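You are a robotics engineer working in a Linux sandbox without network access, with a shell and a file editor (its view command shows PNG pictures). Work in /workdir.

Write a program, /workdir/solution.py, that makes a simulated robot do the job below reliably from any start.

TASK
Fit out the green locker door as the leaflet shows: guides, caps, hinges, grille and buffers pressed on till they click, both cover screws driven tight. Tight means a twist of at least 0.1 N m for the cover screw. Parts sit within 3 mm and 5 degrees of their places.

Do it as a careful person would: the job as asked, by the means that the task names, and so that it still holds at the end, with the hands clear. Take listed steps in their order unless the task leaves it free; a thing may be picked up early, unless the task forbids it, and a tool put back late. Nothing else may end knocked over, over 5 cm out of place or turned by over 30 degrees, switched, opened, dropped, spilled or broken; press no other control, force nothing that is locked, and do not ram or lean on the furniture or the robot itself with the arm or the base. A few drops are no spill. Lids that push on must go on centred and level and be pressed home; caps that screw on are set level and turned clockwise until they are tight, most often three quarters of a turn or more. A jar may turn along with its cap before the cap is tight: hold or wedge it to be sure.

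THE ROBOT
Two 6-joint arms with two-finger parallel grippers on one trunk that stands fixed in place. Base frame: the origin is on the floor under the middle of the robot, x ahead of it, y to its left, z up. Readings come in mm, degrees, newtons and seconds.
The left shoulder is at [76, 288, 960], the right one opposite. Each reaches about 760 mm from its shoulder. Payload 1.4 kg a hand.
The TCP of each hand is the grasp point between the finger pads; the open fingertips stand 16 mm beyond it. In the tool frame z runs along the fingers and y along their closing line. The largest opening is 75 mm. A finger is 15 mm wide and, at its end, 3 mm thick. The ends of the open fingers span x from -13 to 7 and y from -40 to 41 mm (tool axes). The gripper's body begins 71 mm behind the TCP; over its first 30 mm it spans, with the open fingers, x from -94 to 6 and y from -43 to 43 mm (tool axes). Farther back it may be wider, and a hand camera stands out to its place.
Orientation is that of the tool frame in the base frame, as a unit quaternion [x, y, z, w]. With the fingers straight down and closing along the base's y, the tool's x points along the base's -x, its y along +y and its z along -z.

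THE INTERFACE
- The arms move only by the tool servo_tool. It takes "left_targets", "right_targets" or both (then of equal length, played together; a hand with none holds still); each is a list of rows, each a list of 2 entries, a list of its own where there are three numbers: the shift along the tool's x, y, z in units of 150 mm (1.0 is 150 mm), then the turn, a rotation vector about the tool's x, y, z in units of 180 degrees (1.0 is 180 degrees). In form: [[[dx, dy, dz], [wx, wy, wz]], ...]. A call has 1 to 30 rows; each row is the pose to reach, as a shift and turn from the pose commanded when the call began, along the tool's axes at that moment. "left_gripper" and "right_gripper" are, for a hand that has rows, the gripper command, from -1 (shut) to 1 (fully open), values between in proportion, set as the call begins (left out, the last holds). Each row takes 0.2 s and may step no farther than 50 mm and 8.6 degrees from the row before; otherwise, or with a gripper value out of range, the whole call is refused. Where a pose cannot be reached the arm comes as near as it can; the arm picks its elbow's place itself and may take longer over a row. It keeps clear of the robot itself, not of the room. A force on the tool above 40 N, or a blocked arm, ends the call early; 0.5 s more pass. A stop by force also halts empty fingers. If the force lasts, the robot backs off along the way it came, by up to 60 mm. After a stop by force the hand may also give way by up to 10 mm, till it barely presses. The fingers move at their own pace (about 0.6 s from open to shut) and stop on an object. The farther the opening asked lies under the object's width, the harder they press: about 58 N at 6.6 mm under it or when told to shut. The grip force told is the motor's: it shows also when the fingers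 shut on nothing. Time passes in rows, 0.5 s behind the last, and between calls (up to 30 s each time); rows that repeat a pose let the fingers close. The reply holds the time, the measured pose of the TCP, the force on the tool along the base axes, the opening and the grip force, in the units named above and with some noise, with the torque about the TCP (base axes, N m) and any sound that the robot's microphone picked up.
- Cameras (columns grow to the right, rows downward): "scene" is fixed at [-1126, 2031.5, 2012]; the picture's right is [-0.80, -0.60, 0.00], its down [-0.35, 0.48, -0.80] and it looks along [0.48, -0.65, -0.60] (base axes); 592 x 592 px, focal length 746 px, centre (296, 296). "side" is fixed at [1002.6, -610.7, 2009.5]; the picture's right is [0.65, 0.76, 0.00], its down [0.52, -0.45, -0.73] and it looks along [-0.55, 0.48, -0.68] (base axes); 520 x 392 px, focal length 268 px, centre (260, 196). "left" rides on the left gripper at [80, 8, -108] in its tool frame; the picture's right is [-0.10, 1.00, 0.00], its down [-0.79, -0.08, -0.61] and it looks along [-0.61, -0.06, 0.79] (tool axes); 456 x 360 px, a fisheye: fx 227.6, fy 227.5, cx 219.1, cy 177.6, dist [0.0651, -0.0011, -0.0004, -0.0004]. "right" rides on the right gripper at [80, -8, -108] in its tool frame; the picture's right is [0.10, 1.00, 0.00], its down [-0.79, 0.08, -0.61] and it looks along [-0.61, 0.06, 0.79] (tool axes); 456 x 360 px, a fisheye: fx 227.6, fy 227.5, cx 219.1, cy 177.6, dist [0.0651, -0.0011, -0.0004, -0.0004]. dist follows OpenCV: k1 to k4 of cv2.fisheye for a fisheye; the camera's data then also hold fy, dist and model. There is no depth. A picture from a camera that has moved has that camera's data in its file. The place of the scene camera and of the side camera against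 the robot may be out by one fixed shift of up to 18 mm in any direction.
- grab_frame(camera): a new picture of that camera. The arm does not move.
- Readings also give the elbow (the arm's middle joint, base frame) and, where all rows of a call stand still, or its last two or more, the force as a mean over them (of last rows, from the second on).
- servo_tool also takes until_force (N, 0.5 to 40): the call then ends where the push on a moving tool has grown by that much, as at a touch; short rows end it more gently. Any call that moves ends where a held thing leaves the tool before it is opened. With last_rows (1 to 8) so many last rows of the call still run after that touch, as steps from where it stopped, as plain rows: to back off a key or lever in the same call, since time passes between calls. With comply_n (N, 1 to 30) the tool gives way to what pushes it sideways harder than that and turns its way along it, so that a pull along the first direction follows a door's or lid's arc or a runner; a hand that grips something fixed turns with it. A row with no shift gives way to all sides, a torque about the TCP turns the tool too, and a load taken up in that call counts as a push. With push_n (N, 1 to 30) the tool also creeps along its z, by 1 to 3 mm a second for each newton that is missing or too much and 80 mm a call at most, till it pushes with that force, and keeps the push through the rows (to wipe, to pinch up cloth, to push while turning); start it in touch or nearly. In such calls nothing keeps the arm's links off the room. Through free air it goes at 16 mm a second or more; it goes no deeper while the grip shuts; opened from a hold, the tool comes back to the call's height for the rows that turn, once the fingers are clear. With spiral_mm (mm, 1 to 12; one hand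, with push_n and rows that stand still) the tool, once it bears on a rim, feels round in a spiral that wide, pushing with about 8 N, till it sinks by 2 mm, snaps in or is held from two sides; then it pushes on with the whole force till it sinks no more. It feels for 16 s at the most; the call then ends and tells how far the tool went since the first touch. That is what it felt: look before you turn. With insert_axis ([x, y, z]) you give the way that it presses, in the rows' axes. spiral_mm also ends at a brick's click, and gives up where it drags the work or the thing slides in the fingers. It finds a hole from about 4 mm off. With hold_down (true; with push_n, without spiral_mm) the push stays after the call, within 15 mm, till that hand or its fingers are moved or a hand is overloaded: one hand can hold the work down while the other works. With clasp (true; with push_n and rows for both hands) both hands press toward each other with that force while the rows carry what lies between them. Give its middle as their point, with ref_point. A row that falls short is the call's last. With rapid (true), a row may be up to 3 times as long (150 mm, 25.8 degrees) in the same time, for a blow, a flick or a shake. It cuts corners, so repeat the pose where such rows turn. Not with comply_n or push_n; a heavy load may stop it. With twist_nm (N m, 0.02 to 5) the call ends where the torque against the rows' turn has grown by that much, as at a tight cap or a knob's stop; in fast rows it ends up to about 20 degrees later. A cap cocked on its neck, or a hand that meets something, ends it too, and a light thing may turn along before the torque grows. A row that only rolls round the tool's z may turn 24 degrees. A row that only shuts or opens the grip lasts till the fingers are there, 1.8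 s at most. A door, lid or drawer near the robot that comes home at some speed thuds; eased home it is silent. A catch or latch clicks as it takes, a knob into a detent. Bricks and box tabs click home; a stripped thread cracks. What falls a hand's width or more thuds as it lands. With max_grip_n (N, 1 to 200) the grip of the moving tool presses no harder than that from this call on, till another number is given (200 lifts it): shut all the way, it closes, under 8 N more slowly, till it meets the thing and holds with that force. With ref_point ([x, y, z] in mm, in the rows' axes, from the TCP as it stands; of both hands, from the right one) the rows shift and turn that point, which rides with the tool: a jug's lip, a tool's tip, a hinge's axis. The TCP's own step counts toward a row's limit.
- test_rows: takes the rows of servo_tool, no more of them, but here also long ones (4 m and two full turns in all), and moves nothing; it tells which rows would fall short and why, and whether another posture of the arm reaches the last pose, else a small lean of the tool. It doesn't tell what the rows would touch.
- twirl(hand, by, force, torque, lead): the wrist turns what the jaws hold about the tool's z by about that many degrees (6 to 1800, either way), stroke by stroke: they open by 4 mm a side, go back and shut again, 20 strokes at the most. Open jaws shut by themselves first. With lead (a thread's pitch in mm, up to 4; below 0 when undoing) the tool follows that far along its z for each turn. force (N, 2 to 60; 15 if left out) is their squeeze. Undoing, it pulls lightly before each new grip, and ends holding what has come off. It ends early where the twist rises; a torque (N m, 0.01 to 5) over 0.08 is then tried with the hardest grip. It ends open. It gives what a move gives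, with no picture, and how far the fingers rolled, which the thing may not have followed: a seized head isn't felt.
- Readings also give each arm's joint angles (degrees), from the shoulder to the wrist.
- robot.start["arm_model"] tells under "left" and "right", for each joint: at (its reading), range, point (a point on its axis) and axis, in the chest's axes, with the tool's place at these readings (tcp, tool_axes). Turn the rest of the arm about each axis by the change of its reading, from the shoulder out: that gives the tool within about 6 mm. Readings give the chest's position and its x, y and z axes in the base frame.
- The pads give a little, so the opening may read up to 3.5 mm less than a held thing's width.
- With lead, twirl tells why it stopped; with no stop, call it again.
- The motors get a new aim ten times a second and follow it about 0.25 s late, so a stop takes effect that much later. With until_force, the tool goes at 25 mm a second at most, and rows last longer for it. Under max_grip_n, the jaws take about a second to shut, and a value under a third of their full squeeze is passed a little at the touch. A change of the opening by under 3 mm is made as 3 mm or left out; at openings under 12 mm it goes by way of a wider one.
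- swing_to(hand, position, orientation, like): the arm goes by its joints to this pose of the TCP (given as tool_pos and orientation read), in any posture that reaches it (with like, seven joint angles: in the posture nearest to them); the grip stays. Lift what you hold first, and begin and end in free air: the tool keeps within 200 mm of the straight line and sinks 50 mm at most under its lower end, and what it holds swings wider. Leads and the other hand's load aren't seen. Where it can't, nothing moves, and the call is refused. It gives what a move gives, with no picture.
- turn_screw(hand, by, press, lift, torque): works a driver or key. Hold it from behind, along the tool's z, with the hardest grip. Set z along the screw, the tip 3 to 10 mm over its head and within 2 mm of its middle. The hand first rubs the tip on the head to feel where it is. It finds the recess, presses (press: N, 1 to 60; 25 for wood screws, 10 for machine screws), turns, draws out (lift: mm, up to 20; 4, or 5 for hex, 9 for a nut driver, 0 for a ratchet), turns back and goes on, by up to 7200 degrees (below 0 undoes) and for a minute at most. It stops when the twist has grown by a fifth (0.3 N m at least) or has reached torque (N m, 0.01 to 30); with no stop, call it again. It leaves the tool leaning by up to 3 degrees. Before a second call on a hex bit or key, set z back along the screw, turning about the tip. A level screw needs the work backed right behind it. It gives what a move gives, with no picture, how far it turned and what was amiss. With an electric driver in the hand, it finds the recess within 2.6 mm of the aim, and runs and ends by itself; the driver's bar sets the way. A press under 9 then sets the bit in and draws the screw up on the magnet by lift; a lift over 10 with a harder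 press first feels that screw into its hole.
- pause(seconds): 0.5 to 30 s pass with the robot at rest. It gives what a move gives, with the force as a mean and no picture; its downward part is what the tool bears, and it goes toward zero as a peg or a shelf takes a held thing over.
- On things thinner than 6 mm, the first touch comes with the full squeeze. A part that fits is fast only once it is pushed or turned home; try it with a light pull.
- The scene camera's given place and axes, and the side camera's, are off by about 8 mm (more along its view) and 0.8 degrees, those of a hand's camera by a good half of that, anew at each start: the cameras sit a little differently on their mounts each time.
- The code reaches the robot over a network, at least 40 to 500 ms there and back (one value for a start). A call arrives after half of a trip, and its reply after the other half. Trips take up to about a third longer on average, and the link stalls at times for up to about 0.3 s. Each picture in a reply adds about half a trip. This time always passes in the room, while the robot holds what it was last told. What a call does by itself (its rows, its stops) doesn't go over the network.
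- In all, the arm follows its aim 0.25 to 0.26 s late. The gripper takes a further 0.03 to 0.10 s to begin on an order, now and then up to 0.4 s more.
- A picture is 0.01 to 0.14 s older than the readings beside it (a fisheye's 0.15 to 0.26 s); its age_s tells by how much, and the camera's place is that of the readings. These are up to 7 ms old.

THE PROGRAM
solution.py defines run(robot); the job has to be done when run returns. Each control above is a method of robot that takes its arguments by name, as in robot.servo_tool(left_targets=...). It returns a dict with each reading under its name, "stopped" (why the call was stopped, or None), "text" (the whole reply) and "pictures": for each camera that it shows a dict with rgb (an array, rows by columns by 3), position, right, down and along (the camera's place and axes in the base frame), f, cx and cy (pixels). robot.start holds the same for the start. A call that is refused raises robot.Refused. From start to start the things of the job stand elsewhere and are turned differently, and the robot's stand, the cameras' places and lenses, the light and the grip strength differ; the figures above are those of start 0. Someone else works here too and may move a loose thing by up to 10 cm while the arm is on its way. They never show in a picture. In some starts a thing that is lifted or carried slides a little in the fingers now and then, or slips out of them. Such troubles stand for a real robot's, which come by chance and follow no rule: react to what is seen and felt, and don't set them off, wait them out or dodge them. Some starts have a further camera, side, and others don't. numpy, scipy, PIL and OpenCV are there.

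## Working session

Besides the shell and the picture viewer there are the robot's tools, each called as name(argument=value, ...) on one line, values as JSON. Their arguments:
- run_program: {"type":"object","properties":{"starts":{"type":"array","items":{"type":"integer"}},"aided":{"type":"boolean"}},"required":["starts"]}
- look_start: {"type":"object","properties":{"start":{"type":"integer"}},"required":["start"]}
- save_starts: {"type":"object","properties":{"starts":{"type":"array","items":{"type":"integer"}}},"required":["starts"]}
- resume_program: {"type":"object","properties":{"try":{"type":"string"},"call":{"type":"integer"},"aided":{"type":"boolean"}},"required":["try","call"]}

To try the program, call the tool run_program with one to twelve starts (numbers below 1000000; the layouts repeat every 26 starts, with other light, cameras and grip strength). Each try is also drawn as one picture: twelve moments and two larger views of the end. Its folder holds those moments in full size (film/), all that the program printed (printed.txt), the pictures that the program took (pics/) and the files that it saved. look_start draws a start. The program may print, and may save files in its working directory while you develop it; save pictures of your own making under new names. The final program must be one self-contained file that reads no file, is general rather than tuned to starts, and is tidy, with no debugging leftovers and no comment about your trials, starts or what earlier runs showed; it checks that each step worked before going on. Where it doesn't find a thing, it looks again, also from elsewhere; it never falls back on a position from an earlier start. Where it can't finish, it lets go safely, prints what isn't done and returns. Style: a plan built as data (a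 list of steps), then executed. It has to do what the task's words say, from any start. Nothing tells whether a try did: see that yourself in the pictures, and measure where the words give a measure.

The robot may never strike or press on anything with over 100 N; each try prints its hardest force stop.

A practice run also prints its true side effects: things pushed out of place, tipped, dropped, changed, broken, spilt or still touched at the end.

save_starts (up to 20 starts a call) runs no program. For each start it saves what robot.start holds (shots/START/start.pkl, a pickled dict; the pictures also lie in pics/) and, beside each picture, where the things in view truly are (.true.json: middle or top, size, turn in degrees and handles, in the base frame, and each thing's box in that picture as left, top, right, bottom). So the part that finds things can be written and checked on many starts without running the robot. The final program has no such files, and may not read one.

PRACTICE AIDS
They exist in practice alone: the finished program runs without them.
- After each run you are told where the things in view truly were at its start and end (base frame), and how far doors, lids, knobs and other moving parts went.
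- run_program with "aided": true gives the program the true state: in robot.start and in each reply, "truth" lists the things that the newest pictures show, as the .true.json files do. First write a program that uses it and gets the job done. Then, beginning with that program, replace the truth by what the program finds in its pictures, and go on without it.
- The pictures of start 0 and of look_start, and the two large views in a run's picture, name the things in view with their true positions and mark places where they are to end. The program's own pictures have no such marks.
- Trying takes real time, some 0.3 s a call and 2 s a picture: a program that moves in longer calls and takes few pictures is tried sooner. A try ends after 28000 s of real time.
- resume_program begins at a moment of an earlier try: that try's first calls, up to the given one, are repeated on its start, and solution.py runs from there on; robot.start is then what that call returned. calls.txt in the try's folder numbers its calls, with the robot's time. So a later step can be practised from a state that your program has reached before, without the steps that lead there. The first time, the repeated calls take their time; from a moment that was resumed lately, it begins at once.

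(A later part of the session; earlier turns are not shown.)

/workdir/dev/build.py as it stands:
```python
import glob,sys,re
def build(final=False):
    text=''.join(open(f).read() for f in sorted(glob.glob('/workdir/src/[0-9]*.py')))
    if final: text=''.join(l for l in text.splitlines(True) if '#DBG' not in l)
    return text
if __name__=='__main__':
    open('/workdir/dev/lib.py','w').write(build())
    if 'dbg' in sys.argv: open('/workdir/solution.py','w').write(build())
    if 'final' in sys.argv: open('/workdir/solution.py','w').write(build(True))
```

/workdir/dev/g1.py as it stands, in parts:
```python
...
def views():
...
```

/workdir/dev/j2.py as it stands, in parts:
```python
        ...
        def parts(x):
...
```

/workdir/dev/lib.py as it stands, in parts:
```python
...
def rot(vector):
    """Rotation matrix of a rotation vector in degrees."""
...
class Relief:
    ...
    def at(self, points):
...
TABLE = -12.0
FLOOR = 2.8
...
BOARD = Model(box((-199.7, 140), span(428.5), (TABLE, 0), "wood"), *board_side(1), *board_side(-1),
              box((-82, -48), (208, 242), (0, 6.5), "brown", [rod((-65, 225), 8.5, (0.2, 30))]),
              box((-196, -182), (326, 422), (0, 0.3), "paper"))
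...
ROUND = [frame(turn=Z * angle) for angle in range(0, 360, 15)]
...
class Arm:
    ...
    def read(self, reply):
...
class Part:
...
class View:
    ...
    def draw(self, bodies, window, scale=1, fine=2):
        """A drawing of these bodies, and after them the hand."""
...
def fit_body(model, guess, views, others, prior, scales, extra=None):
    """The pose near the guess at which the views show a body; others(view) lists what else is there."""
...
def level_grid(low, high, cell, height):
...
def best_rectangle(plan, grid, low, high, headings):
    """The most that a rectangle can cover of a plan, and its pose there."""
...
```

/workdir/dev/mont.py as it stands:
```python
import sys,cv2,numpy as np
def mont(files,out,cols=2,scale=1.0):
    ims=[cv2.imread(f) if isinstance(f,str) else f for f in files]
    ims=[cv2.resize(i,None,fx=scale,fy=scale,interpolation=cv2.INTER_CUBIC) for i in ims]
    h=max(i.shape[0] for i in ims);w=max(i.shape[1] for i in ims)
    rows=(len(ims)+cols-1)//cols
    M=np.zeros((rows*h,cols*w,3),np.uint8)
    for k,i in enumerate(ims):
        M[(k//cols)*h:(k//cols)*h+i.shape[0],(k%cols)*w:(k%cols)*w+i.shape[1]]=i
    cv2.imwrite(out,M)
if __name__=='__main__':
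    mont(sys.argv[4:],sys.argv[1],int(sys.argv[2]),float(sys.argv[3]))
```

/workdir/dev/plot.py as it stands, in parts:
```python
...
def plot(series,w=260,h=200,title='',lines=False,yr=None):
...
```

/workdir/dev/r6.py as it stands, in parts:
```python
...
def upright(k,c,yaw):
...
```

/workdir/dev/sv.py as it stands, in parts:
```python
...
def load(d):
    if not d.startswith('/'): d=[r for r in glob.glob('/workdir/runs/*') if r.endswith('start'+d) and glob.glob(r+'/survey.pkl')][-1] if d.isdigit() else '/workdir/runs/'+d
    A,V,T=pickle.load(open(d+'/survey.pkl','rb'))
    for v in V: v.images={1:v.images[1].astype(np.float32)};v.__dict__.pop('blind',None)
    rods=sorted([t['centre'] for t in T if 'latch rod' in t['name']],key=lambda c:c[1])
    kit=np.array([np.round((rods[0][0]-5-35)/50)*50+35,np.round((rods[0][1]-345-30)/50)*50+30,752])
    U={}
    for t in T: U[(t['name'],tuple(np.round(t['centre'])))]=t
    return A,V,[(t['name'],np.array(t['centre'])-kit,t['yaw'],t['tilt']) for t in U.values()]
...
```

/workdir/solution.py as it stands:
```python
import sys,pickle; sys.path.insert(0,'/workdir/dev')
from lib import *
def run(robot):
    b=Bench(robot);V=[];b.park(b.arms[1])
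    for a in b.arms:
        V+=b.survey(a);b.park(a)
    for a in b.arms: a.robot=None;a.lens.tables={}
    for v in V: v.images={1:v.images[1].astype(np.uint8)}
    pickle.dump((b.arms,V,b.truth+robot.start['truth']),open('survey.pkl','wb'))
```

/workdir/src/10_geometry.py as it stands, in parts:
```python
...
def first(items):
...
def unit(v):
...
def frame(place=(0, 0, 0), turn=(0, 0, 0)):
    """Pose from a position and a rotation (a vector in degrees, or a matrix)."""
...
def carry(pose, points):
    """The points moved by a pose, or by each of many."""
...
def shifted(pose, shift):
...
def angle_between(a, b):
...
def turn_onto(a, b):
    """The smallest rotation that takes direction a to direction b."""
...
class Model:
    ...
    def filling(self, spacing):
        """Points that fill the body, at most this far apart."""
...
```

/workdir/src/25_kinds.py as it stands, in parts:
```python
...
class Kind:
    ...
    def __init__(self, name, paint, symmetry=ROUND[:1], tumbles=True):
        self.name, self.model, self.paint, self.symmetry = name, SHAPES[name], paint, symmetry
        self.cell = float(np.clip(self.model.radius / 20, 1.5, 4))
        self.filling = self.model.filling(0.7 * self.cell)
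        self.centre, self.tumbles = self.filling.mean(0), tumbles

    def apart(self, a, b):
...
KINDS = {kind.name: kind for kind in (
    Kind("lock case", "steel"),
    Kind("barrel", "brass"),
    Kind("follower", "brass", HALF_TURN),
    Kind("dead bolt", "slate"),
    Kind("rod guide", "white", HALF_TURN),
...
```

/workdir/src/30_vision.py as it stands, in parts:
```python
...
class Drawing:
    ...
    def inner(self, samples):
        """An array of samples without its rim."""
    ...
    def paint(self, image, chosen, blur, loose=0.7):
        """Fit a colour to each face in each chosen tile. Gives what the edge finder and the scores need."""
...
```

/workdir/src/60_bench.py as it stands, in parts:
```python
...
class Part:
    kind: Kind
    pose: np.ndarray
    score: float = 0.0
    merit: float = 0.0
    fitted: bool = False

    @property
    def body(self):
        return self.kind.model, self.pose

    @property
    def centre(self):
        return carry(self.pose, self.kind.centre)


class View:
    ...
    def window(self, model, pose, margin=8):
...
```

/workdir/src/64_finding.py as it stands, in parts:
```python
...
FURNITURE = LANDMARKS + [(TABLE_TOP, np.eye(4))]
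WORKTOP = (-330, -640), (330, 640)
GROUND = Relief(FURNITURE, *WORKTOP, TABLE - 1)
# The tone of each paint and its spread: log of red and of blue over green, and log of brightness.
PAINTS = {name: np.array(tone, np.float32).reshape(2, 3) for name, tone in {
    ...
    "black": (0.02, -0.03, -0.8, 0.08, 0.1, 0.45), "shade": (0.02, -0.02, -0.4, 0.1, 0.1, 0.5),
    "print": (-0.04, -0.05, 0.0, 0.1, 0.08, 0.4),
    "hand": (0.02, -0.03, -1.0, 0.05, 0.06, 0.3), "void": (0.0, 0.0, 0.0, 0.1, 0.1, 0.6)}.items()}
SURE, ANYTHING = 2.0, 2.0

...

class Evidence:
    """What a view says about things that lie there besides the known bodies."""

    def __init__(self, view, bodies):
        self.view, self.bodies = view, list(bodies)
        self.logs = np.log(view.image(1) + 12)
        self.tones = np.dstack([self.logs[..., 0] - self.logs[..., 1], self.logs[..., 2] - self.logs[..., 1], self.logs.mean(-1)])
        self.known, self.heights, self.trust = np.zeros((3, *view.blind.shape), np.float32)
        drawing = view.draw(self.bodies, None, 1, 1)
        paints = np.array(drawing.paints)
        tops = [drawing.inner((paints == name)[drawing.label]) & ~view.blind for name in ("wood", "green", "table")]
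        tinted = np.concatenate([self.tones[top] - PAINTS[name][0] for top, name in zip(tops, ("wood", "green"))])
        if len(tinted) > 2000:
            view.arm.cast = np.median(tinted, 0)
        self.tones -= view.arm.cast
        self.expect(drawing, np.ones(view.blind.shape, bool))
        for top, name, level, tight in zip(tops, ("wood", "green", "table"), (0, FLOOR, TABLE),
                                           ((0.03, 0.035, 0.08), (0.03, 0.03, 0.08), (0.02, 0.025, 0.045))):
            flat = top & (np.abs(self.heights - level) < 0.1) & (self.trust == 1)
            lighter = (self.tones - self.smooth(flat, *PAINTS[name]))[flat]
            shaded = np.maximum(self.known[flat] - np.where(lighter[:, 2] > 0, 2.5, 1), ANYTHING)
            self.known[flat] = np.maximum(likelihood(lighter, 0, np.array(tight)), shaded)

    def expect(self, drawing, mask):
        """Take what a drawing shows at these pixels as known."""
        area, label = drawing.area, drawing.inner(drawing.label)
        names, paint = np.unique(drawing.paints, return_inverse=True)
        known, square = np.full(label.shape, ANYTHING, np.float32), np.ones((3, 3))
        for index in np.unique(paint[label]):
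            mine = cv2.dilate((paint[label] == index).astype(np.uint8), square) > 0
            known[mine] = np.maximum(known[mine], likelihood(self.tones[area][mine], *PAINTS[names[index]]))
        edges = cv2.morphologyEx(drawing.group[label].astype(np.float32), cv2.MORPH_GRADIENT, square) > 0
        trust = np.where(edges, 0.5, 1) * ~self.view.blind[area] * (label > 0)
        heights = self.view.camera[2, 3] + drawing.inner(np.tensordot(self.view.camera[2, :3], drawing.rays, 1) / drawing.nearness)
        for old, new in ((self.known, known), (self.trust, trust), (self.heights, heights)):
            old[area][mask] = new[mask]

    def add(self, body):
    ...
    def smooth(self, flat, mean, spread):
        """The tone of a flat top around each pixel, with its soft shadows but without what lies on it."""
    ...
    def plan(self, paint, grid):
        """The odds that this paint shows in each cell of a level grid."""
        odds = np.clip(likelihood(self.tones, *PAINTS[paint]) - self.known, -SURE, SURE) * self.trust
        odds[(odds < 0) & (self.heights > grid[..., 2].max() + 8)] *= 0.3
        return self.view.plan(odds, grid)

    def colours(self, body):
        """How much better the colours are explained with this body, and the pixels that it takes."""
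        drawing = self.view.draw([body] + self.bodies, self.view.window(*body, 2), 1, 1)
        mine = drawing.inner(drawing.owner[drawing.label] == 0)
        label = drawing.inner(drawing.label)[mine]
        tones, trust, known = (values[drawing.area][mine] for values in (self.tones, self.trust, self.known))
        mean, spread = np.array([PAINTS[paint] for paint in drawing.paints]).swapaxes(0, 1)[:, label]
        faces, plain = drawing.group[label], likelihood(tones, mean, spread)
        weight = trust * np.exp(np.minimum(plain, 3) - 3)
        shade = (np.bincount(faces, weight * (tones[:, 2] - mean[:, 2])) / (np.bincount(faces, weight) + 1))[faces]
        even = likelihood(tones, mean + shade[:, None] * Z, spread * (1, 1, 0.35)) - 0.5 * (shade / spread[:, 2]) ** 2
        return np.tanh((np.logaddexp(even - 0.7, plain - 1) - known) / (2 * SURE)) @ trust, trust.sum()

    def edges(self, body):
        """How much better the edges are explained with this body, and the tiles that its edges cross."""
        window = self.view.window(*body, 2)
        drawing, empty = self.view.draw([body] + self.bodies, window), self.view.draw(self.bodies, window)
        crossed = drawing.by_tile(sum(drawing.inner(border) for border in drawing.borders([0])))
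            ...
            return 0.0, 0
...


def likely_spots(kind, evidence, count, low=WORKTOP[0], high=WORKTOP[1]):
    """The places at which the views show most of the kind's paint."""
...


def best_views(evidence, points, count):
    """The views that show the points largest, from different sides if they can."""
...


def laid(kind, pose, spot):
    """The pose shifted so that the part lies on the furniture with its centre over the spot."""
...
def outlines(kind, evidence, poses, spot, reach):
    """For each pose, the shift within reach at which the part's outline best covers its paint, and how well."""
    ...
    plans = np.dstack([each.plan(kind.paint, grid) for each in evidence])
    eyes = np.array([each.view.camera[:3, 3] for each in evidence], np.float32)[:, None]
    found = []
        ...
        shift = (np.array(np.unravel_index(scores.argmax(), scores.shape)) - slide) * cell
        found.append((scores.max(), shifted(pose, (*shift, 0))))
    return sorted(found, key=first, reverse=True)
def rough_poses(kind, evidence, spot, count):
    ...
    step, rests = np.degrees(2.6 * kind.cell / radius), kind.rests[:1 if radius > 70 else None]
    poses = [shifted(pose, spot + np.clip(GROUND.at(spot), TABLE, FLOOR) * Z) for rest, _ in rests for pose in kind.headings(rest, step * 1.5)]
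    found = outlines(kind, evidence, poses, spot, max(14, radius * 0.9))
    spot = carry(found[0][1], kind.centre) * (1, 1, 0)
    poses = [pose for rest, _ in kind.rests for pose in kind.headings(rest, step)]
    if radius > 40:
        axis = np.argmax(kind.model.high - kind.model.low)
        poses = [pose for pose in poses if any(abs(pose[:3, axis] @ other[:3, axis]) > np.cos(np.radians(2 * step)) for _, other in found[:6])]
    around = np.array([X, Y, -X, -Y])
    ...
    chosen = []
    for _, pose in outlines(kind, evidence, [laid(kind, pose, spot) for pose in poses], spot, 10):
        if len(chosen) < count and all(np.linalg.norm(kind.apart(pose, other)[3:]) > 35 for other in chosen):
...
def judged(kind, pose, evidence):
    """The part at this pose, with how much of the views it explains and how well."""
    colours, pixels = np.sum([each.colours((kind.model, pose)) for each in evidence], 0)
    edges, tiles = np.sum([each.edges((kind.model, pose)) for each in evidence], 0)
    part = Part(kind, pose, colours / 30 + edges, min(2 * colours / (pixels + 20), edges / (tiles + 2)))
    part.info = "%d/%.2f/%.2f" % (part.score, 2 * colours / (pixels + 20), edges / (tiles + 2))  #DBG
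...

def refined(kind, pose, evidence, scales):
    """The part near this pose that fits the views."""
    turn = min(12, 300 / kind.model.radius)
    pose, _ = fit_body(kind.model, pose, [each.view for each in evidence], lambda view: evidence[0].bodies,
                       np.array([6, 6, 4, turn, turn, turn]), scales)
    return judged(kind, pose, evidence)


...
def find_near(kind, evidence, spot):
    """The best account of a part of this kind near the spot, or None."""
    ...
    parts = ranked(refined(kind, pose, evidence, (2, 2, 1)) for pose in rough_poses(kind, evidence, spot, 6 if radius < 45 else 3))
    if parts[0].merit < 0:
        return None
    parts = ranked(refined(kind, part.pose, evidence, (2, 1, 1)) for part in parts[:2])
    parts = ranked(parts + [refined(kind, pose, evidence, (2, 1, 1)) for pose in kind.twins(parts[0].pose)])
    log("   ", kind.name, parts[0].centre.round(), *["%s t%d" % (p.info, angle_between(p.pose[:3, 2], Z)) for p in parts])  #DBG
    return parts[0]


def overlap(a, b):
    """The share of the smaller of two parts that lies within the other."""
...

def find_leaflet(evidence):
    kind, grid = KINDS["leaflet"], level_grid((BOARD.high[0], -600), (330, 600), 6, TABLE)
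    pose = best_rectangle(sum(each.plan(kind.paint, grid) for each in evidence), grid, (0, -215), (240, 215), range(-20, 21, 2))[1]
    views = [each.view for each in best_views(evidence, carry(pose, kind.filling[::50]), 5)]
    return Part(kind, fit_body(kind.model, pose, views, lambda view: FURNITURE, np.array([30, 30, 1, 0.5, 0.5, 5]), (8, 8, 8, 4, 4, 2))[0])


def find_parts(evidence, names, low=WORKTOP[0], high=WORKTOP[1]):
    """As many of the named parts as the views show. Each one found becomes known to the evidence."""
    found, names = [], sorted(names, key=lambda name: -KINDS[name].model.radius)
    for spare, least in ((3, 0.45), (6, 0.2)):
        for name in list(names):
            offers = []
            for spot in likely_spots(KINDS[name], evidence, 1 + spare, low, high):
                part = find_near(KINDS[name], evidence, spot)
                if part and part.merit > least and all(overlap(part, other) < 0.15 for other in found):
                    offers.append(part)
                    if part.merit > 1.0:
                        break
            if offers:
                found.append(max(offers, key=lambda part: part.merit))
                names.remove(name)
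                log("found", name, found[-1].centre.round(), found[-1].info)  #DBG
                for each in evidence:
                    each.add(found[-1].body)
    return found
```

View /workdir/v/a.png

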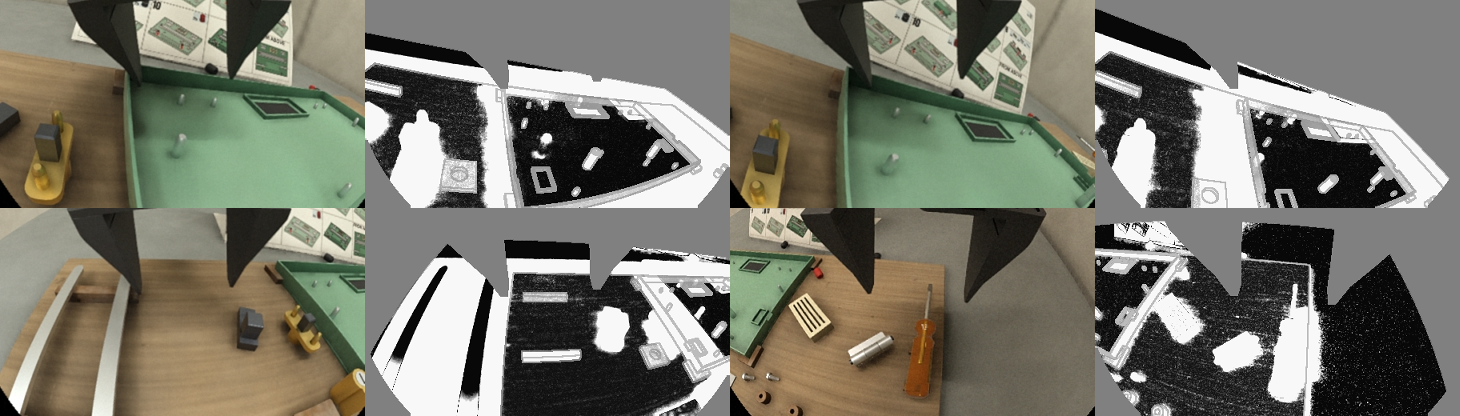

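```bash
cd /workdir; sed -i "s#for r in glob.glob('/workdir/runs/\*') if#for r in sorted(glob.glob('/workdir/runs/*')) if#" dev/sv.py; python - <<'E'
s=open('src/64_finding.py').read()
i=s.index('def likely_spots');j=s.index('def best_views')
s=s[:i]+'''def likely_spots(kind, evidence, count, low, high):
    """The places at which the views agree best on the kind's paint."""
    cell, spots, total = 3.0, [], -np.inf
    grid = level_grid(low, high, cell, 0)
    ground = GROUND.at(grid)
    for height in (4, 14):
        grid[..., 2] = np.minimum(ground, FLOOR) + height
        seen = sum(each.view.plan(each.trust, grid) for each in evidence)
        total = np.maximum(total, sum(each.plan(kind.paint, grid) for each in evidence) / (seen + 4))
    total = cv2.GaussianBlur(np.maximum(total, -0.3), (0, 0), np.clip(kind.model.radius / 3, 3, 10) / cell) * (ground >= TABLE)
    while len(spots) < count and total.max() > 0.02:
        spots.append(grid[np.unravel_index(total.argmax(), total.shape)] * (1, 1, 0))
        total[np.linalg.norm((grid - spots[-1])[..., :2], axis=-1) < np.clip(kind.model.radius * 0.9, 18, 45)] = 0
    return spots


'''+s[j:]
i=s.index('def find_leaflet');j=s.index('def find_parts')
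s=s[:i]+'''def find_leaflet(evidence):
    kind, grid = KINDS["leaflet"], level_grid((BOARD.high[0] + 24, -600), (330, 600), 6, TABLE)
    plan = sum(each.view.plan(np.clip(7.5 - each.known, -SURE, SURE) * each.trust, grid) for each in evidence)
    plan /= sum(each.view.plan(each.trust, grid) for each in evidence) + 1
    pose = best_rectangle(plan, grid, (0, -215), (120, 215), range(-20, 21, 2))[1]
    evidence = best_views(evidence, carry(pose, kind.filling[::50]), 5)
    poses = [fit_body(kind.model, shifted(pose, X * shift), [each.view for each in evidence], lambda view: FURNITURE,
                      np.array([30, 30, 1, 0.5, 0.5, 5]), (8, 8, 8, 4, 4, 2))[0] for shift in (0, -20, -40)]
    return Part(kind, max(poses, key=lambda pose: sum(each.edges((kind.model, pose))[0] for each in evidence)))


'''+s[j:]
s=s.replace("key=lambda name: -KINDS[name].model.radius)","key=lambda name: -KINDS[name].bulk)")
s=s.replace("min(2 * colours / (pixels + 20), edges / (tiles + 2)))","min(2 * colours / (pixels + 20) + SLACK, edges / (tiles + 2)))")
s=s.replace("SURE, ANYTHING = 2.0, 2.0","SURE, ANYTHING, SLACK = 2.0, 2.0, 1.2")
s=s.replace("((3, 0.45), (6, 0.2))","((3, 1.0), (6, 0.6))").replace("if part.merit > 1.0:","if part.merit > 1.35:")
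s=s.replace(''' "print": (-0.04, -0.05, 0.0, 0.1, 0.08, 0.4),
    "hand"''',''' "print": (-0.04, -0.05, 0.0, 0.1, 0.08, 0.4),
    "hand"''')
open('src/64_finding.py','w').write(s)
s=open('src/25_kinds.py').read()
s=s.replace("        self.centre, self.tumbles = self.filling.mean(0), tumbles\n","        self.centre, self.bulk, self.tumbles = self.filling.mean(0), ConvexHull(self.model.corners).area, tumbles\n")
open('src/25_kinds.py','w').write(s)
E
cd dev; python build.py; export OMP_NUM_THREADS=1 OPENBLAS_NUM_THREADS=1; (python fp.py 45 26 > /tmp/o1 &  python fp.py 41 36 > /tmp/o2; wait); cat /tmp/o1 /tmp/o2; grep -h leaflet /tmp/fp{45,26,41,36}.log
```

```text
45 | 73s | missing | ['barrel', 'latch rod'] | minmerit 0.77 | latch rod true [  5. 345.  14.] tilt 0 got [-49. 394.  14.] tilt 3 m1.04 | latch rod true [  5. 395.  14.] tilt 0 got [-49. 394.  14.] tilt 3 m1.04 | cover screw true [-140. -188.    4.] tilt 78 got [-79. 345.  15.] tilt 43 m1.20 | cover screw true [-206. -203.   -8.] tilt 78 got [-79. 345.  15.] tilt 43 m1.20
26 | 75s | missing | ['barrel', 'latch rod', 'latch rod'] | minmerit 0.79 | cover screw true [-145. -194.    4.] tilt 78 got [-79. 345.  14.] tilt 32 m1.07 | cover screw true [-119. -222.    4.] tilt 78 got [-79. 345.  14.] tilt 32 m1.07
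41 | 107s | missing | ['barrel', 'latch rod'] | minmerit 0.62 | latch rod true [  5. 345.  14.] tilt 0 got [-34. 344.  15.] tilt 2 m1.27 | latch rod true [  5. 395.  14.] tilt 0 got [-34. 344.  15.] tilt 2 m1.27 | hinge true [ 161. -360.    1.] tilt 0 got [ -18. -245.   13.] tilt 1 m1.60 | cover screw true [   5. -321.    4.] tilt 78 got [  7. 394.   9.] tilt 15 m0.62 | cover screw true [-182. -197.    4.] tilt 78 got [-72. 396.  14.] tilt 110 m0.90
36 | 81s | missing | ['latch rod'] | minmerit 0.74 | latch rod true [  5. 395.  14.] tilt 0 got [  5. 344.  15.] tilt 1 m1.84 | cover screw true [-120. -285.    4.] tilt 78 got [-71. 395.  13.] tilt 118 m0.79
leaflet [172.4  93.4  -8.8] [ 0.1  0.3 -3.3]
leaflet [207.   45.1 -13.5] [-0.3 -0.1 -7.3]
leaflet [207.8  29.1 -11.9] [ -0.1   0.3 -10.4]
leaflet [191.  -29.  -11.2] [-0.1  0.4 -3.1]
```

```bash
cd /workdir; python - <<'E'
s=open('src/64_finding.py').read()
s=s.replace("poses = [shifted(pose, spot + np.clip(GROUND.at(spot), TABLE, FLOOR) * Z) for rest","poses = [laid(kind, pose, spot) for rest")
open('src/64_finding.py','w').write(s)
E
cd dev; python build.py; cat > ps.py <<'E'
from sv import *
import sys
from plot import plot
from mont import mont
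np.set_printoptions(precision=2)
S={}
for s in sys.argv[1:]:
    A,V,T=load(s)
    for a in A: a.cast=np.array([0,-.06,4.8],np.float32)
    P=[Part(KINDS[n],T,sc,m) for n,T,sc,m in pickle.load(open(f'/tmp/fp{s}.pkl','rb'))]
    B=[p.body for p in P if p.merit>1.1]
    for v in V:
        e=Evidence(v,FURNITURE);d=v.draw(B+FURNITURE,None,1,1);lab=d.inner(d.label);names,pi=np.unique(d.paints,return_inverse=True);pi=pi[lab];own=d.owner[lab]
        dist=1/d.inner(d.nearness)
        for k,n in enumerate(names):
            m=(pi==k)&~v.blind&(dist<330)
            if n not in('black','shade','pin'): m=cv2.erode(m.astype(np.uint8),np.ones((3,3)))>0
            if n in('black','shade'): m&=own<len(B)
            if m.any():
                t=e.tones[m];S.setdefault(n,[]).append(t[np.random.permutation(len(t))[:max(20,min(300,len(t)//3))]])
ims=[]
for n,L in S.items():
    t=np.concatenate(L);q=np.percentile(t,[10,50,90],0);print(n,len(t),q[1],(q[2]-q[0])/2.56,'mid',(q[0]+q[2])/2)
    if n in('brass','red','cream','steel','white','rubber','slate','amber','green','wood'):
        t=t[np.random.permutation(len(t))[:1500]];ims.append(plot([(t[:,2],t[:,0]),(t[:,2],t[:,1])],280,200,n))
mont(ims,'../v/a.png',5,1)
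E
export OMP_NUM_THREADS=1 OPENBLAS_NUM_THREADS=1; python ps.py 45 26 41 36
```

```text
black 4125 [ 0.08 -0.23 -0.47] [0.05 0.2  0.48] mid [ 0.07 -0.23 -0.49]
brown 17751 [ 0.19 -0.19 -0.29] [0.06 0.07 0.43] mid [ 0.19 -0.19 -0.45]
green 30576 [-0.23 -0.14 -0.  ] [0.03 0.05 0.33] mid [-0.22 -0.16 -0.24]
shade 3109 [ 0.08 -0.1  -0.65] [0.07 0.08 0.56] mid [ 0.08 -0.1  -0.74]
steel 28061 [-0.01  0.03  0.32] [0.02 0.03 0.3 ] mid [-0.    0.02  0.22]
table 28242 [-0.01  0.   -0.03] [0.01 0.02 0.18] mid [-0.   -0.   -0.05]
wood 35326 [ 0.15 -0.2  -0.12] [0.02 0.02 0.18] mid [ 0.15 -0.2  -0.19]
pin 11768 [-0.25 -0.13 -0.21] [0.06 0.04 0.18] mid [-0.22 -0.12 -0.19]
paper 2308 [ 0.03 -0.05  0.48] [0.01 0.02 0.18] mid [ 0.03 -0.05  0.35]
white 6115 [ 0.02 -0.    0.49] [0.02 0.03 0.36] mid [ 0.03 -0.02  0.13]
slate 3479 [ 0.03  0.03 -0.76] [0.07 0.1  0.35] mid [ 0.06 -0.03 -0.78]
brass 2108 [ 0.14 -0.44  0.02] [0.06 0.16 0.39] mid [ 0.16 -0.48 -0.03]
cream 5383 [ 0.04 -0.12  0.38] [0.03 0.06 0.41] mid [ 0.07 -0.17  0.01]
red 1772 [ 0.98 -0.09 -0.66] [0.1  0.07 0.42] mid [ 0.98 -0.12 -0.87]
rubber 2340 [ 0.04 -0.01 -1.22] [0.07 0.09 0.4 ] mid [ 0.07 -0.05 -1.2 ]
amber 2673 [ 0.5  -0.76 -0.6 ] [0.1  0.21 0.15] mid [ 0.43 -0.65 -0.58]
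```

View /workdir/v/a.png

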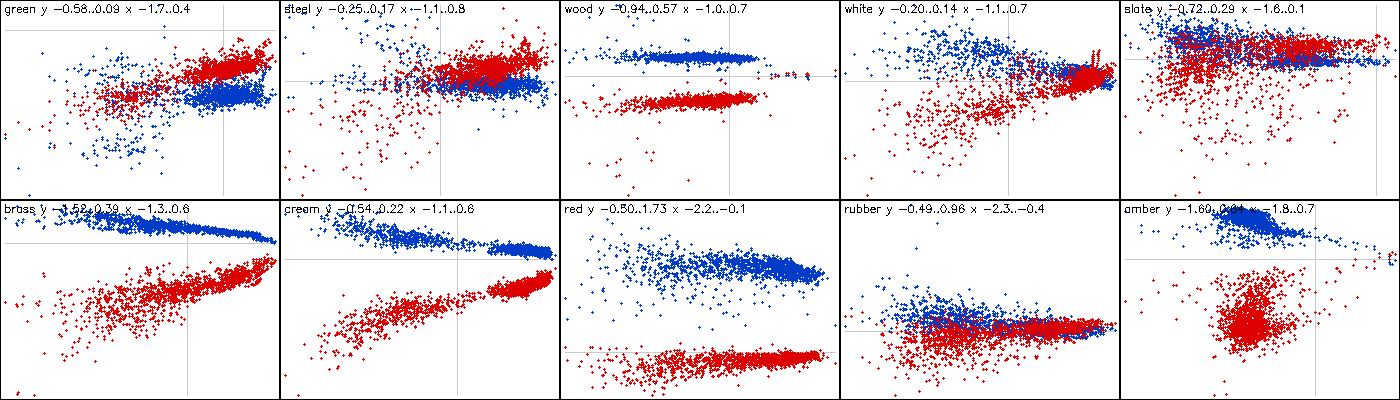

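```bash
cd /workdir; python - <<'E'
s=open('src/64_finding.py').read()
i=s.index('# The tone of each');j=s.index('class Evidence')
s=s[:i]+'''# A tone is the log of red over green, of blue over green and of brightness.
# Each paint has a mean tone, a spread, and a rate at which it gets warmer in the shade.
PAINTS = {name: np.array(numbers, np.float32) for name, numbers in {
    "wood": (0.15, -0.19, -0.08, 0.03, 0.04, 0.25, 0.05), "brown": (0.19, -0.19, -0.4, 0.055, 0.06, 0.45, 0.05),
    "green": (-0.23, -0.145, -0.05, 0.04, 0.04, 0.4, 0.08), "table": (0.0, 0.0, 0.0, 0.022, 0.028, 0.27, 0.02),
    "pin": (-0.21, -0.11, -0.1, 0.08, 0.06, 0.35, 0.05), "paper": (0.03, -0.05, 0.3, 0.035, 0.045, 0.4, 0.05),
    "steel": (-0.005, 0.025, 0.28, 0.025, 0.035, 0.38, 0.06), "white": (0.025, -0.015, 0.35, 0.02, 0.03, 0.4, 0.12),
    "brass": (0.16, -0.5, -0.05, 0.04, 0.1, 0.42, 0.42), "cream": (0.055, -0.16, 0.22, 0.025, 0.04, 0.42, 0.2),
    "slate": (0.025, 0.02, -0.75, 0.055, 0.07, 0.36, 0.1), "rubber": (0.05, -0.02, -1.2, 0.065, 0.085, 0.38, 0.1),
    "red": (0.98, -0.1, -0.75, 0.12, 0.07, 0.42, 0.1), "amber": (0.5, -0.72, -0.55, 0.09, 0.2, 0.25, 0.3),
    "black": (0.07, -0.12, -0.7, 0.08, 0.14, 0.5, 0.05), "shade": (0.06, -0.08, -0.55, 0.08, 0.1, 0.55, 0.05),
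    "print": (-0.02, -0.05, 0.0, 0.09, 0.07, 0.45, 0.0), "hand": (0.03, -0.04, -1.0, 0.06, 0.07, 0.35, 0.0),
    "void": (0.0, 0.0, 0.0, 0.1, 0.1, 0.6, 0.0)}.items()}
SURE, ANYTHING, SLACK = 2.0, 1.5, 0.5


def likelihood(tones, paint):
    """The log of how likely these tones are for a paint."""
    red, blue, light = np.moveaxis(tones - paint[..., :3], -1, 0)
    red_spread, blue_spread, light_spread, warming = np.moveaxis(paint[..., 3:], -1, 0)
    grain = np.clip(1 - 0.9 * light, 0.85, 2.2)
    hue = ((red + 0.4 * warming * light) / red_spread) ** 2 + ((blue - warming * light) / blue_spread) ** 2
    return (-3.5 * np.log1p((hue / grain ** 2 + (light / light_spread) ** 2) / 4)
            - np.log(red_spread * blue_spread * light_spread * grain))


'''+s[j:]
s=s.replace("self.tones[top] - PAINTS[name][0] for","self.tones[top] - PAINTS[name][:3] for")
s=s.replace("self.smooth(flat, *PAINTS[name])","self.smooth(flat, PAINTS[name][:3], PAINTS[name][3:6])")
s=s.replace("likelihood(lighter, 0, np.array(tight))","likelihood(lighter, np.r_[0, 0, 0, tight, 0])")
s=s.replace("*PAINTS[names[index]])","PAINTS[names[index]])").replace("*PAINTS[paint])","PAINTS[paint])")
s=s.replace('''        mean, spread = np.array([PAINTS[paint] for paint in drawing.paints]).swapaxes(0, 1)[:, label]
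        faces, plain = drawing.group[label], likelihood(tones, mean, spread)
        weight = trust * np.exp(np.minimum(plain, 3) - 3)
        shade = (np.bincount(faces, weight * (tones[:, 2] - mean[:, 2])) / (np.bincount(faces, weight) + 1))[faces]
        even = likelihood(tones, mean + shade[:, None] * Z, spread * (1, 1, 0.35)) - 0.5 * (shade / spread[:, 2]) ** 2
        return np.tanh((np.logaddexp(even - 0.7, plain - 1) - known) / (2 * SURE)) @ trust, trust.sum()
''','''        paints = np.array([PAINTS[paint] for paint in drawing.paints])[label]
        return np.tanh((likelihood(tones, paints) - known) / (2 * SURE)) @ trust, trust.sum()
''')
open('src/64_finding.py','w').write(s)
E
cd dev; python build.py; export OMP_NUM_THREADS=1 OPENBLAS_NUM_THREADS=1; (python fp.py 45 26 > /tmp/o1 &  python fp.py 41 36 > /tmp/o2; wait); cat /tmp/o1 /tmp/o2; grep -h -e found /tmp/fp{45,41}.log | cut -c7- | paste -sd'|'
```

```text
45 | 120s | missing | ['latch rod'] | minmerit 0.70 | latch rod true [  5. 345.  14.] tilt 0 got [  5. 394.  15.] tilt 5 m1.83 | cover screw true [-140. -188.    4.] tilt 78 got [-79. 345.  15.] tilt 43 m1.20 | cover screw true [-206. -203.   -8.] tilt 78 got [-79. 345.  15.] tilt 43 m1.20
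26 | 91s | missing | ['latch rod'] | minmerit 0.76 | latch rod true [  5. 345.  14.] tilt 0 got [  5. 394.  16.] tilt 20 m2.17 | latch rod true [  5. 395.  14.] tilt 0 got [  5. 394.  16.] tilt 20 m2.17 | cover screw true [-145. -194.    4.] tilt 78 got [-79. 345.  14.] tilt 32 m1.07 | cover screw true [-119. -222.    4.] tilt 78 got [-79. 345.  14.] tilt 32 m1.07
41 | 145s | missing | ['hinge'] | minmerit 0.69 | latch rod true [  5. 395.  14.] tilt 0 got [-25. 394.  15.] tilt 0 m1.01 | hinge true [ 161. -360.    1.] tilt 0 got [ -18. -245.   13.] tilt 1 m1.58 | cover screw true [   5. -321.    4.] tilt 78 got [-183. -196.    3.] tilt 79 m1.01
36 | 95s | missing | ['cover screw'] | minmerit 0.92
lock cover [-146. -402.   25.] 741/1.53/1.53|stiffener [-162.   -0.    5.] 1619/1.73/1.85|lock case [-134.  219.    5.] 1186/1.65/1.99|screwdriver [ -47. -402.   18.] 291/0.62/1.19|grille [ -52. -227.    8.] 683/1.16/2.03|hinge [-194. -227.   12.] 257/1.11/1.52|hinge [ -56. -310.   12.] 286/0.97/1.94|dead bolt [ 70. 284.   6.] 142/1.09/1.72|rod guide [-144.  372.    9.] 152/1.50/1.66|rod guide [-219.  149.   -4.] 207/1.32/1.81|follower [-216.  300.    1.] 133/0.69/1.88|barrel [ 11. 252.  15.] 122/0.87/1.72|push cap [  20. -211.   10.] 93/0.92/1.88|push cap [  59. -238.    9.] 90/0.86/1.93|buffer [ 111. -192.    6.] 77/0.76/1.65|buffer [ 134. -150.    7.] 44/0.71/1.34|cover screw [-80. 344.  16.] 36/1.53/1.20|latch rod [  2. 394.  15.] 367/1.33/2.00|cover screw [-33. 345.  18.] 32/1.60/0.70|lock cover [-176. -350.   25.] 875/1.54/1.37|stiffener [-162.    0.    4.] 1582/1.70/1.76|lock case [-140.  246.    5.] 1003/1.64/1.77|screwdriver [ -45. -402.   17.] 264/0.63/1.04|grille [  65. -335.    8.] 593/1.11/2.16|latch rod [  2. 344.  15.] 385/1.44/1.95|latch rod [-22. 394.  15.] 186/0.51/1.16|hinge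 [ -13. -245.   12.] 350/1.31/1.58|dead bolt [ 65. 275.   7.] 129/0.99/1.42|rod guide [-117.  356.    8.] 183/1.60/1.96|rod guide [-193.  252.    8.] 180/1.35/1.62|follower [-71. 254.  13.] 145/0.88/1.46|barrel [-21. 283.  15.] 121/1.04/1.50|push cap [  45. -222.    9.] 93/0.79/1.89|push cap [ 134. -216.    9.] 74/0.61/1.79|buffer [134.  42.   7.] 55/0.57/1.60|cover screw [-182. -194.    4.] 42/0.51/1.15|buffer [ 106. -233.    6.] 82/0.45/1.85|cover screw [ 83. 394.  16.] 32/1.42/0.69
```

```bash
cd /workdir; python - <<'E'
s=open('src/64_finding.py').read()
i=s.index('    def colours(');j=s.index('    def edges(')
s=s[:i]+'''    def colours(self, body, paint):
        """How much better the colours are explained with this body, less its paint left around it, and the pixels that it takes."""
        drawing = self.view.draw([body] + self.bodies, self.view.window(*body, 5), 1, 1)
        mine = drawing.inner(drawing.owner[drawing.label] == 0)
        near, far = (cv2.dilate(mine.astype(np.uint8), np.ones((size, size))) > 0 for size in (3, 9))
        tones, trust, known = (values[drawing.area] for values in (self.tones, self.trust, self.known))
        paints = np.array([PAINTS[name] for name in drawing.paints])[drawing.inner(drawing.label)[mine]]
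        inside = np.tanh((likelihood(tones[mine], paints) - known[mine]) / (2 * SURE))
        ring = far & ~near
        around = np.tanh((likelihood(tones[ring], PAINTS[paint]) - known[ring]) / (2 * SURE))
        return inside @ trust[mine] - np.maximum(around - 0.2, 0) @ trust[ring], trust[mine].sum()

'''+s[j:]
s=s.replace("each.colours((kind.model, pose)) for","each.colours((kind.model, pose), kind.paint) for")
s=s.replace('''def refined(kind, pose, evidence, scales):
    """The part near this pose that fits the views."""
    turn = min(12, 300 / kind.model.radius)
    pose, _ = fit_body(kind.model, pose, [each.view for each in evidence], lambda view: evidence[0].bodies,
                       np.array([6, 6, 4, turn, turn, turn]), scales)
    return judged(kind, pose, evidence)
''','''def refined(kind, pose, evidence, scales, level=False):
    """The part near this pose that fits the views; a level one only slides and turns about the upright."""
    turn = min(12, 300 / kind.model.radius)
    prior = np.array([6, 6, 4, turn, turn, turn]) * ((1, 1, 0.01, 0.01, 0.01, 1) if level else 1)
    others = {each.view: each.bodies for each in evidence}
    part = judged(kind, fit_body(kind.model, pose, list(others), others.get, prior, scales)[0], evidence)
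    part.level = level
    return part


def settled(part, evidence):
    """The part in the nearest pose in which it would lie still on the furniture, if the views allow that."""
    kind = part.kind
    ups = [rest[2, :3] @ turn[:3, :3] for rest, _ in kind.rests for turn in kind.symmetry]
    up = part.pose[:3, :3] @ max(ups, key=lambda up: up @ part.pose[2, :3])
    if kind.symmetry is ROUND:
        axis, tilt = part.pose[:3, 2], min((angle_between(rest[:3, 2], Z) for rest, _ in kind.rests),
                                           key=lambda tilt: abs(tilt - angle_between(part.pose[:3, 2], Z)))
        up = rot(unit(np.cross(axis, Z)) * tilt) @ axis
    pose = laid(kind, frame(turn=turn_onto(up, Z)) @ part.pose, part.centre)
    if angle_between(up, Z) > 25 or abs(carry(pose, kind.centre)[2] - part.centre[2]) > 4:
        return part
    other = refined(kind, pose, evidence, (1, 1), True)
    return other if other.score > 0.87 * part.score else part
''')
s=s.replace('''    log("   ", kind.name, parts[0].centre.round(), *["%s t%d" % (p.info, angle_between(p.pose[:3, 2], Z)) for p in parts])  #DBG
    return parts[0]
''','''    parts.insert(0, settled(parts[0], evidence))
    log("   ", kind.name, parts[0].centre.round(), parts[0].level, *["%s t%d" % (p.info, angle_between(p.pose[:3, 2], Z)) for p in parts])  #DBG
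    return parts[0]
''')
s=s.replace('''    if parts[0].merit < 0:
        return None
''','''    if not parts or parts[0].merit < 0.3:
        return None
''')
s=s.replace('''    found = outlines(kind, evidence, poses, spot, max(14, radius * 0.9))
''','''    found = outlines(kind, evidence, poses, spot, max(14, radius * 0.9))
    log("      rough", kind.name, spot, "%.2f" % found[0][2])  #DBG
    if found[0][2] < ROUGH:
        return []
''')
s=s.replace("for _, other in found[:6])]","for _, other, _ in found[:6])]").replace("for _, pose in outlines(","for _, pose, _ in outlines(")
s=s.replace('''        found.append((scores.max(), shifted(pose, (*shift, 0))))''','''        found.append((scores.max(), shifted(pose, (*shift, 0)), scores.max() / (outline.sum((0, 1)) @ worth)))''')
s=s.replace('''    eyes = np.array([each.view.camera''','''    worth = np.array([SURE * each.view.plan(each.trust, grid[half:, half:][:2 * slide + 2, :2 * slide + 2]).mean() + 0.1 for each in evidence])
    eyes = np.array([each.view.camera''')
s=s.replace("SURE, ANYTHING, SLACK = 2.0, 1.5, 0.5","SURE, ANYTHING, SLACK, ROUGH = 2.0, 1.5, 0.9, 0.05")
i=s.index('def find_parts')
s=s[:i]+'''def find_parts(evidence, names, low=WORKTOP[0], high=WORKTOP[1]):
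    """As many of the named parts as the views show, the plainest first. Each one found becomes known to the evidence."""
    found, tried, names = [], [], sorted(names, key=lambda name: -KINDS[name].bulk)

    def account(name, spot):
        for kind, place, part in tried:
            if kind == name and np.linalg.norm(place - spot) < 8:
                return part
        tried.append((name, spot, find_near(KINDS[name], evidence, spot)))
        return tried[-1][2]

    for count, least in ((2, 1.4), (5, 1.25), (5, 0.9), (8, 0.6)):
        for name in list(names):
            offers = []
            for spot in likely_spots(KINDS[name], evidence, count, low, high):
                part = account(name, spot)
                if part and part.merit > least and all(overlap(part, other) < 0.15 for other in found):
                    offers.append(part)
                    if part.merit > 1.4:
                        break
            if offers:
                found.append(max(offers, key=lambda part: part.merit))
                names.remove(name)
                tried = [each for each in tried if np.linalg.norm((each[1] - found[-1].centre)[:2]) > found[-1].kind.model.radius + 20]
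                log("found", name, found[-1].centre.round(), found[-1].info, found[-1].level)  #DBG
                for each in evidence:
                    each.add(found[-1].body)
    return found
'''
open('src/64_finding.py','w').write(s)
s=open('src/60_bench.py').read()
s=s.replace("    fitted: bool = False\n","    level: bool = False\n    fitted: bool = False\n")
open('src/60_bench.py','w').write(s)
E
cd dev; python build.py; export OMP_NUM_THREADS=1 OPENBLAS_NUM_THREADS=1; (python -m cProfile -o /tmp/prof fp.py 45 26 > /tmp/o1 &  python fp.py 41 36 > /tmp/o2; wait); cat /tmp/o1 /tmp/o2; python - <<'E'
import pstats,io
s=io.StringIO();pstats.Stats('/tmp/prof',stream=s).sort_stats('cumtime').print_stats(28);print('\n'.join(l[:45]+l[45:].split('/')[-1] for l in s.getvalue().split('\n')[8:] if l))
E
grep -v found /tmp/fp41.log | cut -c1-110 | sed -n '14,70p'
```

```text
45 | 88s | missing | [] | minmerit 0.79
26 | 91s | missing | ['latch rod', 'latch rod'] | minmerit 0.87 | cover screw true [-145. -194.    4.] tilt 78 got [-79. 345.  14.] tilt 32 m1.07 | cover screw true [-119. -222.    4.] tilt 78 got [-79. 345.  14.] tilt 32 m1.07
41 | 109s | missing | ['cover screw'] | minmerit 0.75 | hinge true [ 161. -360.    1.] tilt 0 got [ -19. -245.   13.] tilt 0 m1.59 | cover screw true [   5. -321.    4.] tilt 78 got [-182. -196.    4.] tilt 79 m1.08
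36 | 87s | missing | ['cover screw'] | minmerit 0.90
    419/1    0.004    0.000  184.503  184.503 {built-in method builtins.exec}
        1    0.005    0.005  184.503  184.503 fp.py:1(<module>)
        2    0.013    0.006  172.391   86.195lib.py:1328(find_parts)
      187    0.002    0.000  121.080    0.647lib.py:1332(account)
       89    0.015    0.000  121.076    1.360lib.py:1294(find_near)
      673    0.019    0.000   60.748    0.090lib.py:1264(refined)
       89    0.049    0.001   59.544    0.669lib.py:1229(rough_poses)
      171   15.510    0.091   54.197    0.317lib.py:1207(outlines)
3696/3666    0.249    0.000   49.559    0.014 {built-in method builtins.sum}
       68    0.073    0.001   48.306    0.710lib.py:1173(likely_spots)
62918/48258    0.082    0.000   47.882    0.001 {built-in method builtins.sorted}
      217    0.000    0.000   47.819    0.220lib.py:1290(ranked)
    17538    1.485    0.000   47.105    0.003lib.py:506(__init__)
    17462    0.523    0.000   44.351    0.003lib.py:970(draw)
   307950   15.176    0.000   40.029    0.000lib.py:525(cast)
     9348    1.230    0.000   39.668    0.004lib.py:964(plan)
      679    0.195    0.000   36.920    0.054lib.py:1008(fit_body)
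      498    0.002    0.000   35.016    0.070lib.py:1301(<genexpr>)
    27782    0.102    0.000   31.535    0.001lib.py:961(project)
   415823   26.742    0.000   31.117    0.000lib.py:457(project)
     4616    1.869    0.000   30.149    0.007lib.py:1143(plan)
     4068    0.017    0.000   28.253    0.007lib.py:1181(<genexpr>)
      673    0.104    0.000   24.979    0.037lib.py:1255(judged)
    16391   20.006    0.001   20.006    0.001 {matchTemplate}
     4068    0.016    0.000   19.605    0.005lib.py:1180(<genexpr>)
     2722    0.536    0.000   19.372    0.007lib.py:1161(edges)
  1242038   16.968    0.000   16.968    0.000 {method 'reduce' of 'numpy.ufunc' objects}
      192    0.001    0.000   12.799    0.067lib.py:1304(<genexpr>)
      rough screwdriver [ -27. -403.    0.] 0.26
    screwdriver [ -45. -402.   17.] False 264/0.63/1.04 t0 264/0.63/1.04 t0 192/0.53/0.75 t3
      rough grille [  48. -337.    0.] 0.56
    grille [  65. -335.    8.] True 565/1.11/2.11 t0 593/1.11/2.16 t0 376/1.18/1.52 t179 374/1.18/1.52 t179
      rough latch rod [ -18. -244.    0.] 0.06
    latch rod [  13. -296.   -5.] False 29/0.53/0.44 t4 29/0.53/0.44 t4 25/0.38/0.42 t4 8/-0.33/0.23 t1
      rough latch rod [-120.  356.    0.] 0.24
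    latch rod [-31. 344.  14.] True 182/0.46/1.17 t0 200/0.52/1.27 t2 199/0.48/1.26 t0 159/0.56/1.05 t75
      rough hinge [ -18. -244.    0.] 0.74
    hinge [ -13. -245.   12.] True 363/1.36/1.59 t0 352/1.31/1.59 t1 245/1.32/0.96 t90 200/1.16/0.68 t169 115/
      rough hinge [-120.  356.    0.] 0.20
      rough hinge [-192.  251.    0.] 0.15
      rough dead bolt [69. -1.  0.] 0.31
      rough dead bolt [72. 20.  0.] 0.43
      rough rod guide [-117.  356.    0.] 0.79
    rod guide [-117.  356.    8.] True 178/1.59/1.92 t90 183/1.60/1.96 t91 138/1.41/1.36 t93 128/1.39/1.24 t89
      rough rod guide [-189.  254.    0.] 0.67
    rod guide [-193.  252.    8.] True 179/1.35/1.61 t90 180/1.35/1.62 t90 131/1.21/1.07 t89 131/1.20/1.07 t90
      rough follower [-72. 251.   0.] 0.49
    follower [-71. 254.  12.] True 145/0.93/1.57 t0 145/0.88/1.46 t3 80/0.36/0.86 t169 80/0.47/0.83 t175
      rough barrel [-21. 284.   0.] 0.51
    barrel [-21. 283.  15.] False 121/1.03/1.47 t0 121/1.03/1.47 t0 102/0.83/1.31 t179 102/0.83/1.31 t178 60/0
      rough push cap [ 66. 275.   0.] 0.74
    push cap [ 55. 282.   8.] True 44/0.47/0.86 t89 49/0.54/0.92 t72 46/0.52/0.88 t115 44/0.62/0.90 t156
      rough push cap [ 135. -217.    0.] 0.32
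    push cap [ 134. -216.    9.] True 76/0.61/1.83 t0 74/0.61/1.79 t0 70/0.62/1.66 t177 69/0.62/1.66 t178
      rough push cap [  45. -223.    0.] 0.40
    push cap [  45. -222.    9.] True 91/0.80/1.87 t0 93/0.79/1.89 t0 86/0.76/1.64 t178 85/0.77/1.66 t178
      rough buffer [ 108. -232.    0.] 0.34
    buffer [ 106. -233.    7.] True 80/0.43/1.81 t89 82/0.45/1.85 t90 81/0.56/1.71 t89 81/0.56/1.70 t89
      rough buffer [141.  44.   0.] 0.31
    buffer [134.  42.   7.] True 55/0.57/1.58 t89 55/0.57/1.60 t89 55/0.59/1.54 t90 55/0.58/1.58 t90
      rough buffer [  90. -232.    0.] 0.30
    buffer [ 106. -233.    7.] True 80/0.43/1.81 t89 82/0.45/1.85 t90 81/0.56/1.71 t89 81/0.56/1.70 t89
      rough cover screw [-78. 344.   0.] 0.56
    cover screw [-72. 344.  14.] False 25/0.53/0.70 t49 25/0.53/0.70 t49 22/0.42/0.69 t134 17/0.00/0.61 t123
      rough cover screw [ 57. 284.   0.] 0.69
    cover screw [ 53. 286.   8.] True 21/0.18/0.66 t134 24/0.29/0.68 t145 20/0.43/0.54 t72 18/0.11/0.54 t46
      rough lock cover [-201. -403.    0.] 1.08
    lock cover [-176. -350.   26.] True 756/1.52/1.31 t0 762/1.53/1.32 t0 657/1.44/0.87 t179 641/1.41/0.84 t17
      rough lock cover [ 219. -133.    0.] 0.13
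      rough lock cover [-126. -295.    0.] 0.46
    lock cover [-176. -350.   26.] True 795/1.50/1.32 t0 798/1.51/1.32 t0 678/1.40/0.88 t179 639/1.35/0.78 t17
      rough latch rod [-63. 347.   0.] 0.43
    latch rod [  2. 344.  14.] True 366/1.38/1.84 t0 385/1.44/1.96 t0 350/1.39/1.74 t1 350/1.39/1.74 t0
      rough latch rod [ 57. 281.   0.] -0.24
      rough latch rod [  6. 395.   0.] 0.47
    latch rod [  2. 394.  14.] True 409/1.53/1.84 t0 433/1.55/1.97 t4 400/1.47/1.78 t6 163/1.21/0.85 t91
      rough hinge [ 57. 281.   0.] -0.26
      rough hinge [ 183. -151.    0.] 0.19
    hinge [ 186. -136.    1.] False 49/-0.15/0.93 t13 49/-0.15/0.93 t13 41/0.28/1.00 t73 25/-0.82/0.85 t168 18
      rough hinge [255. 200.   0.] 0.15
      rough hinge [243. 119.   0.] 0.13
      rough hinge [228.  11.   0.] 0.12
      rough dead bolt [ 63. 275.   0.] 0.48
    dead bolt [ 65. 275.   7.] False 129/0.99/1.42 t4 129/0.99/1.42 t4 90/0.91/0.78 t148 80/0.57/0.93 t4 70/0.
      rough cover screw [-183. -196.    0.] 0.14
```

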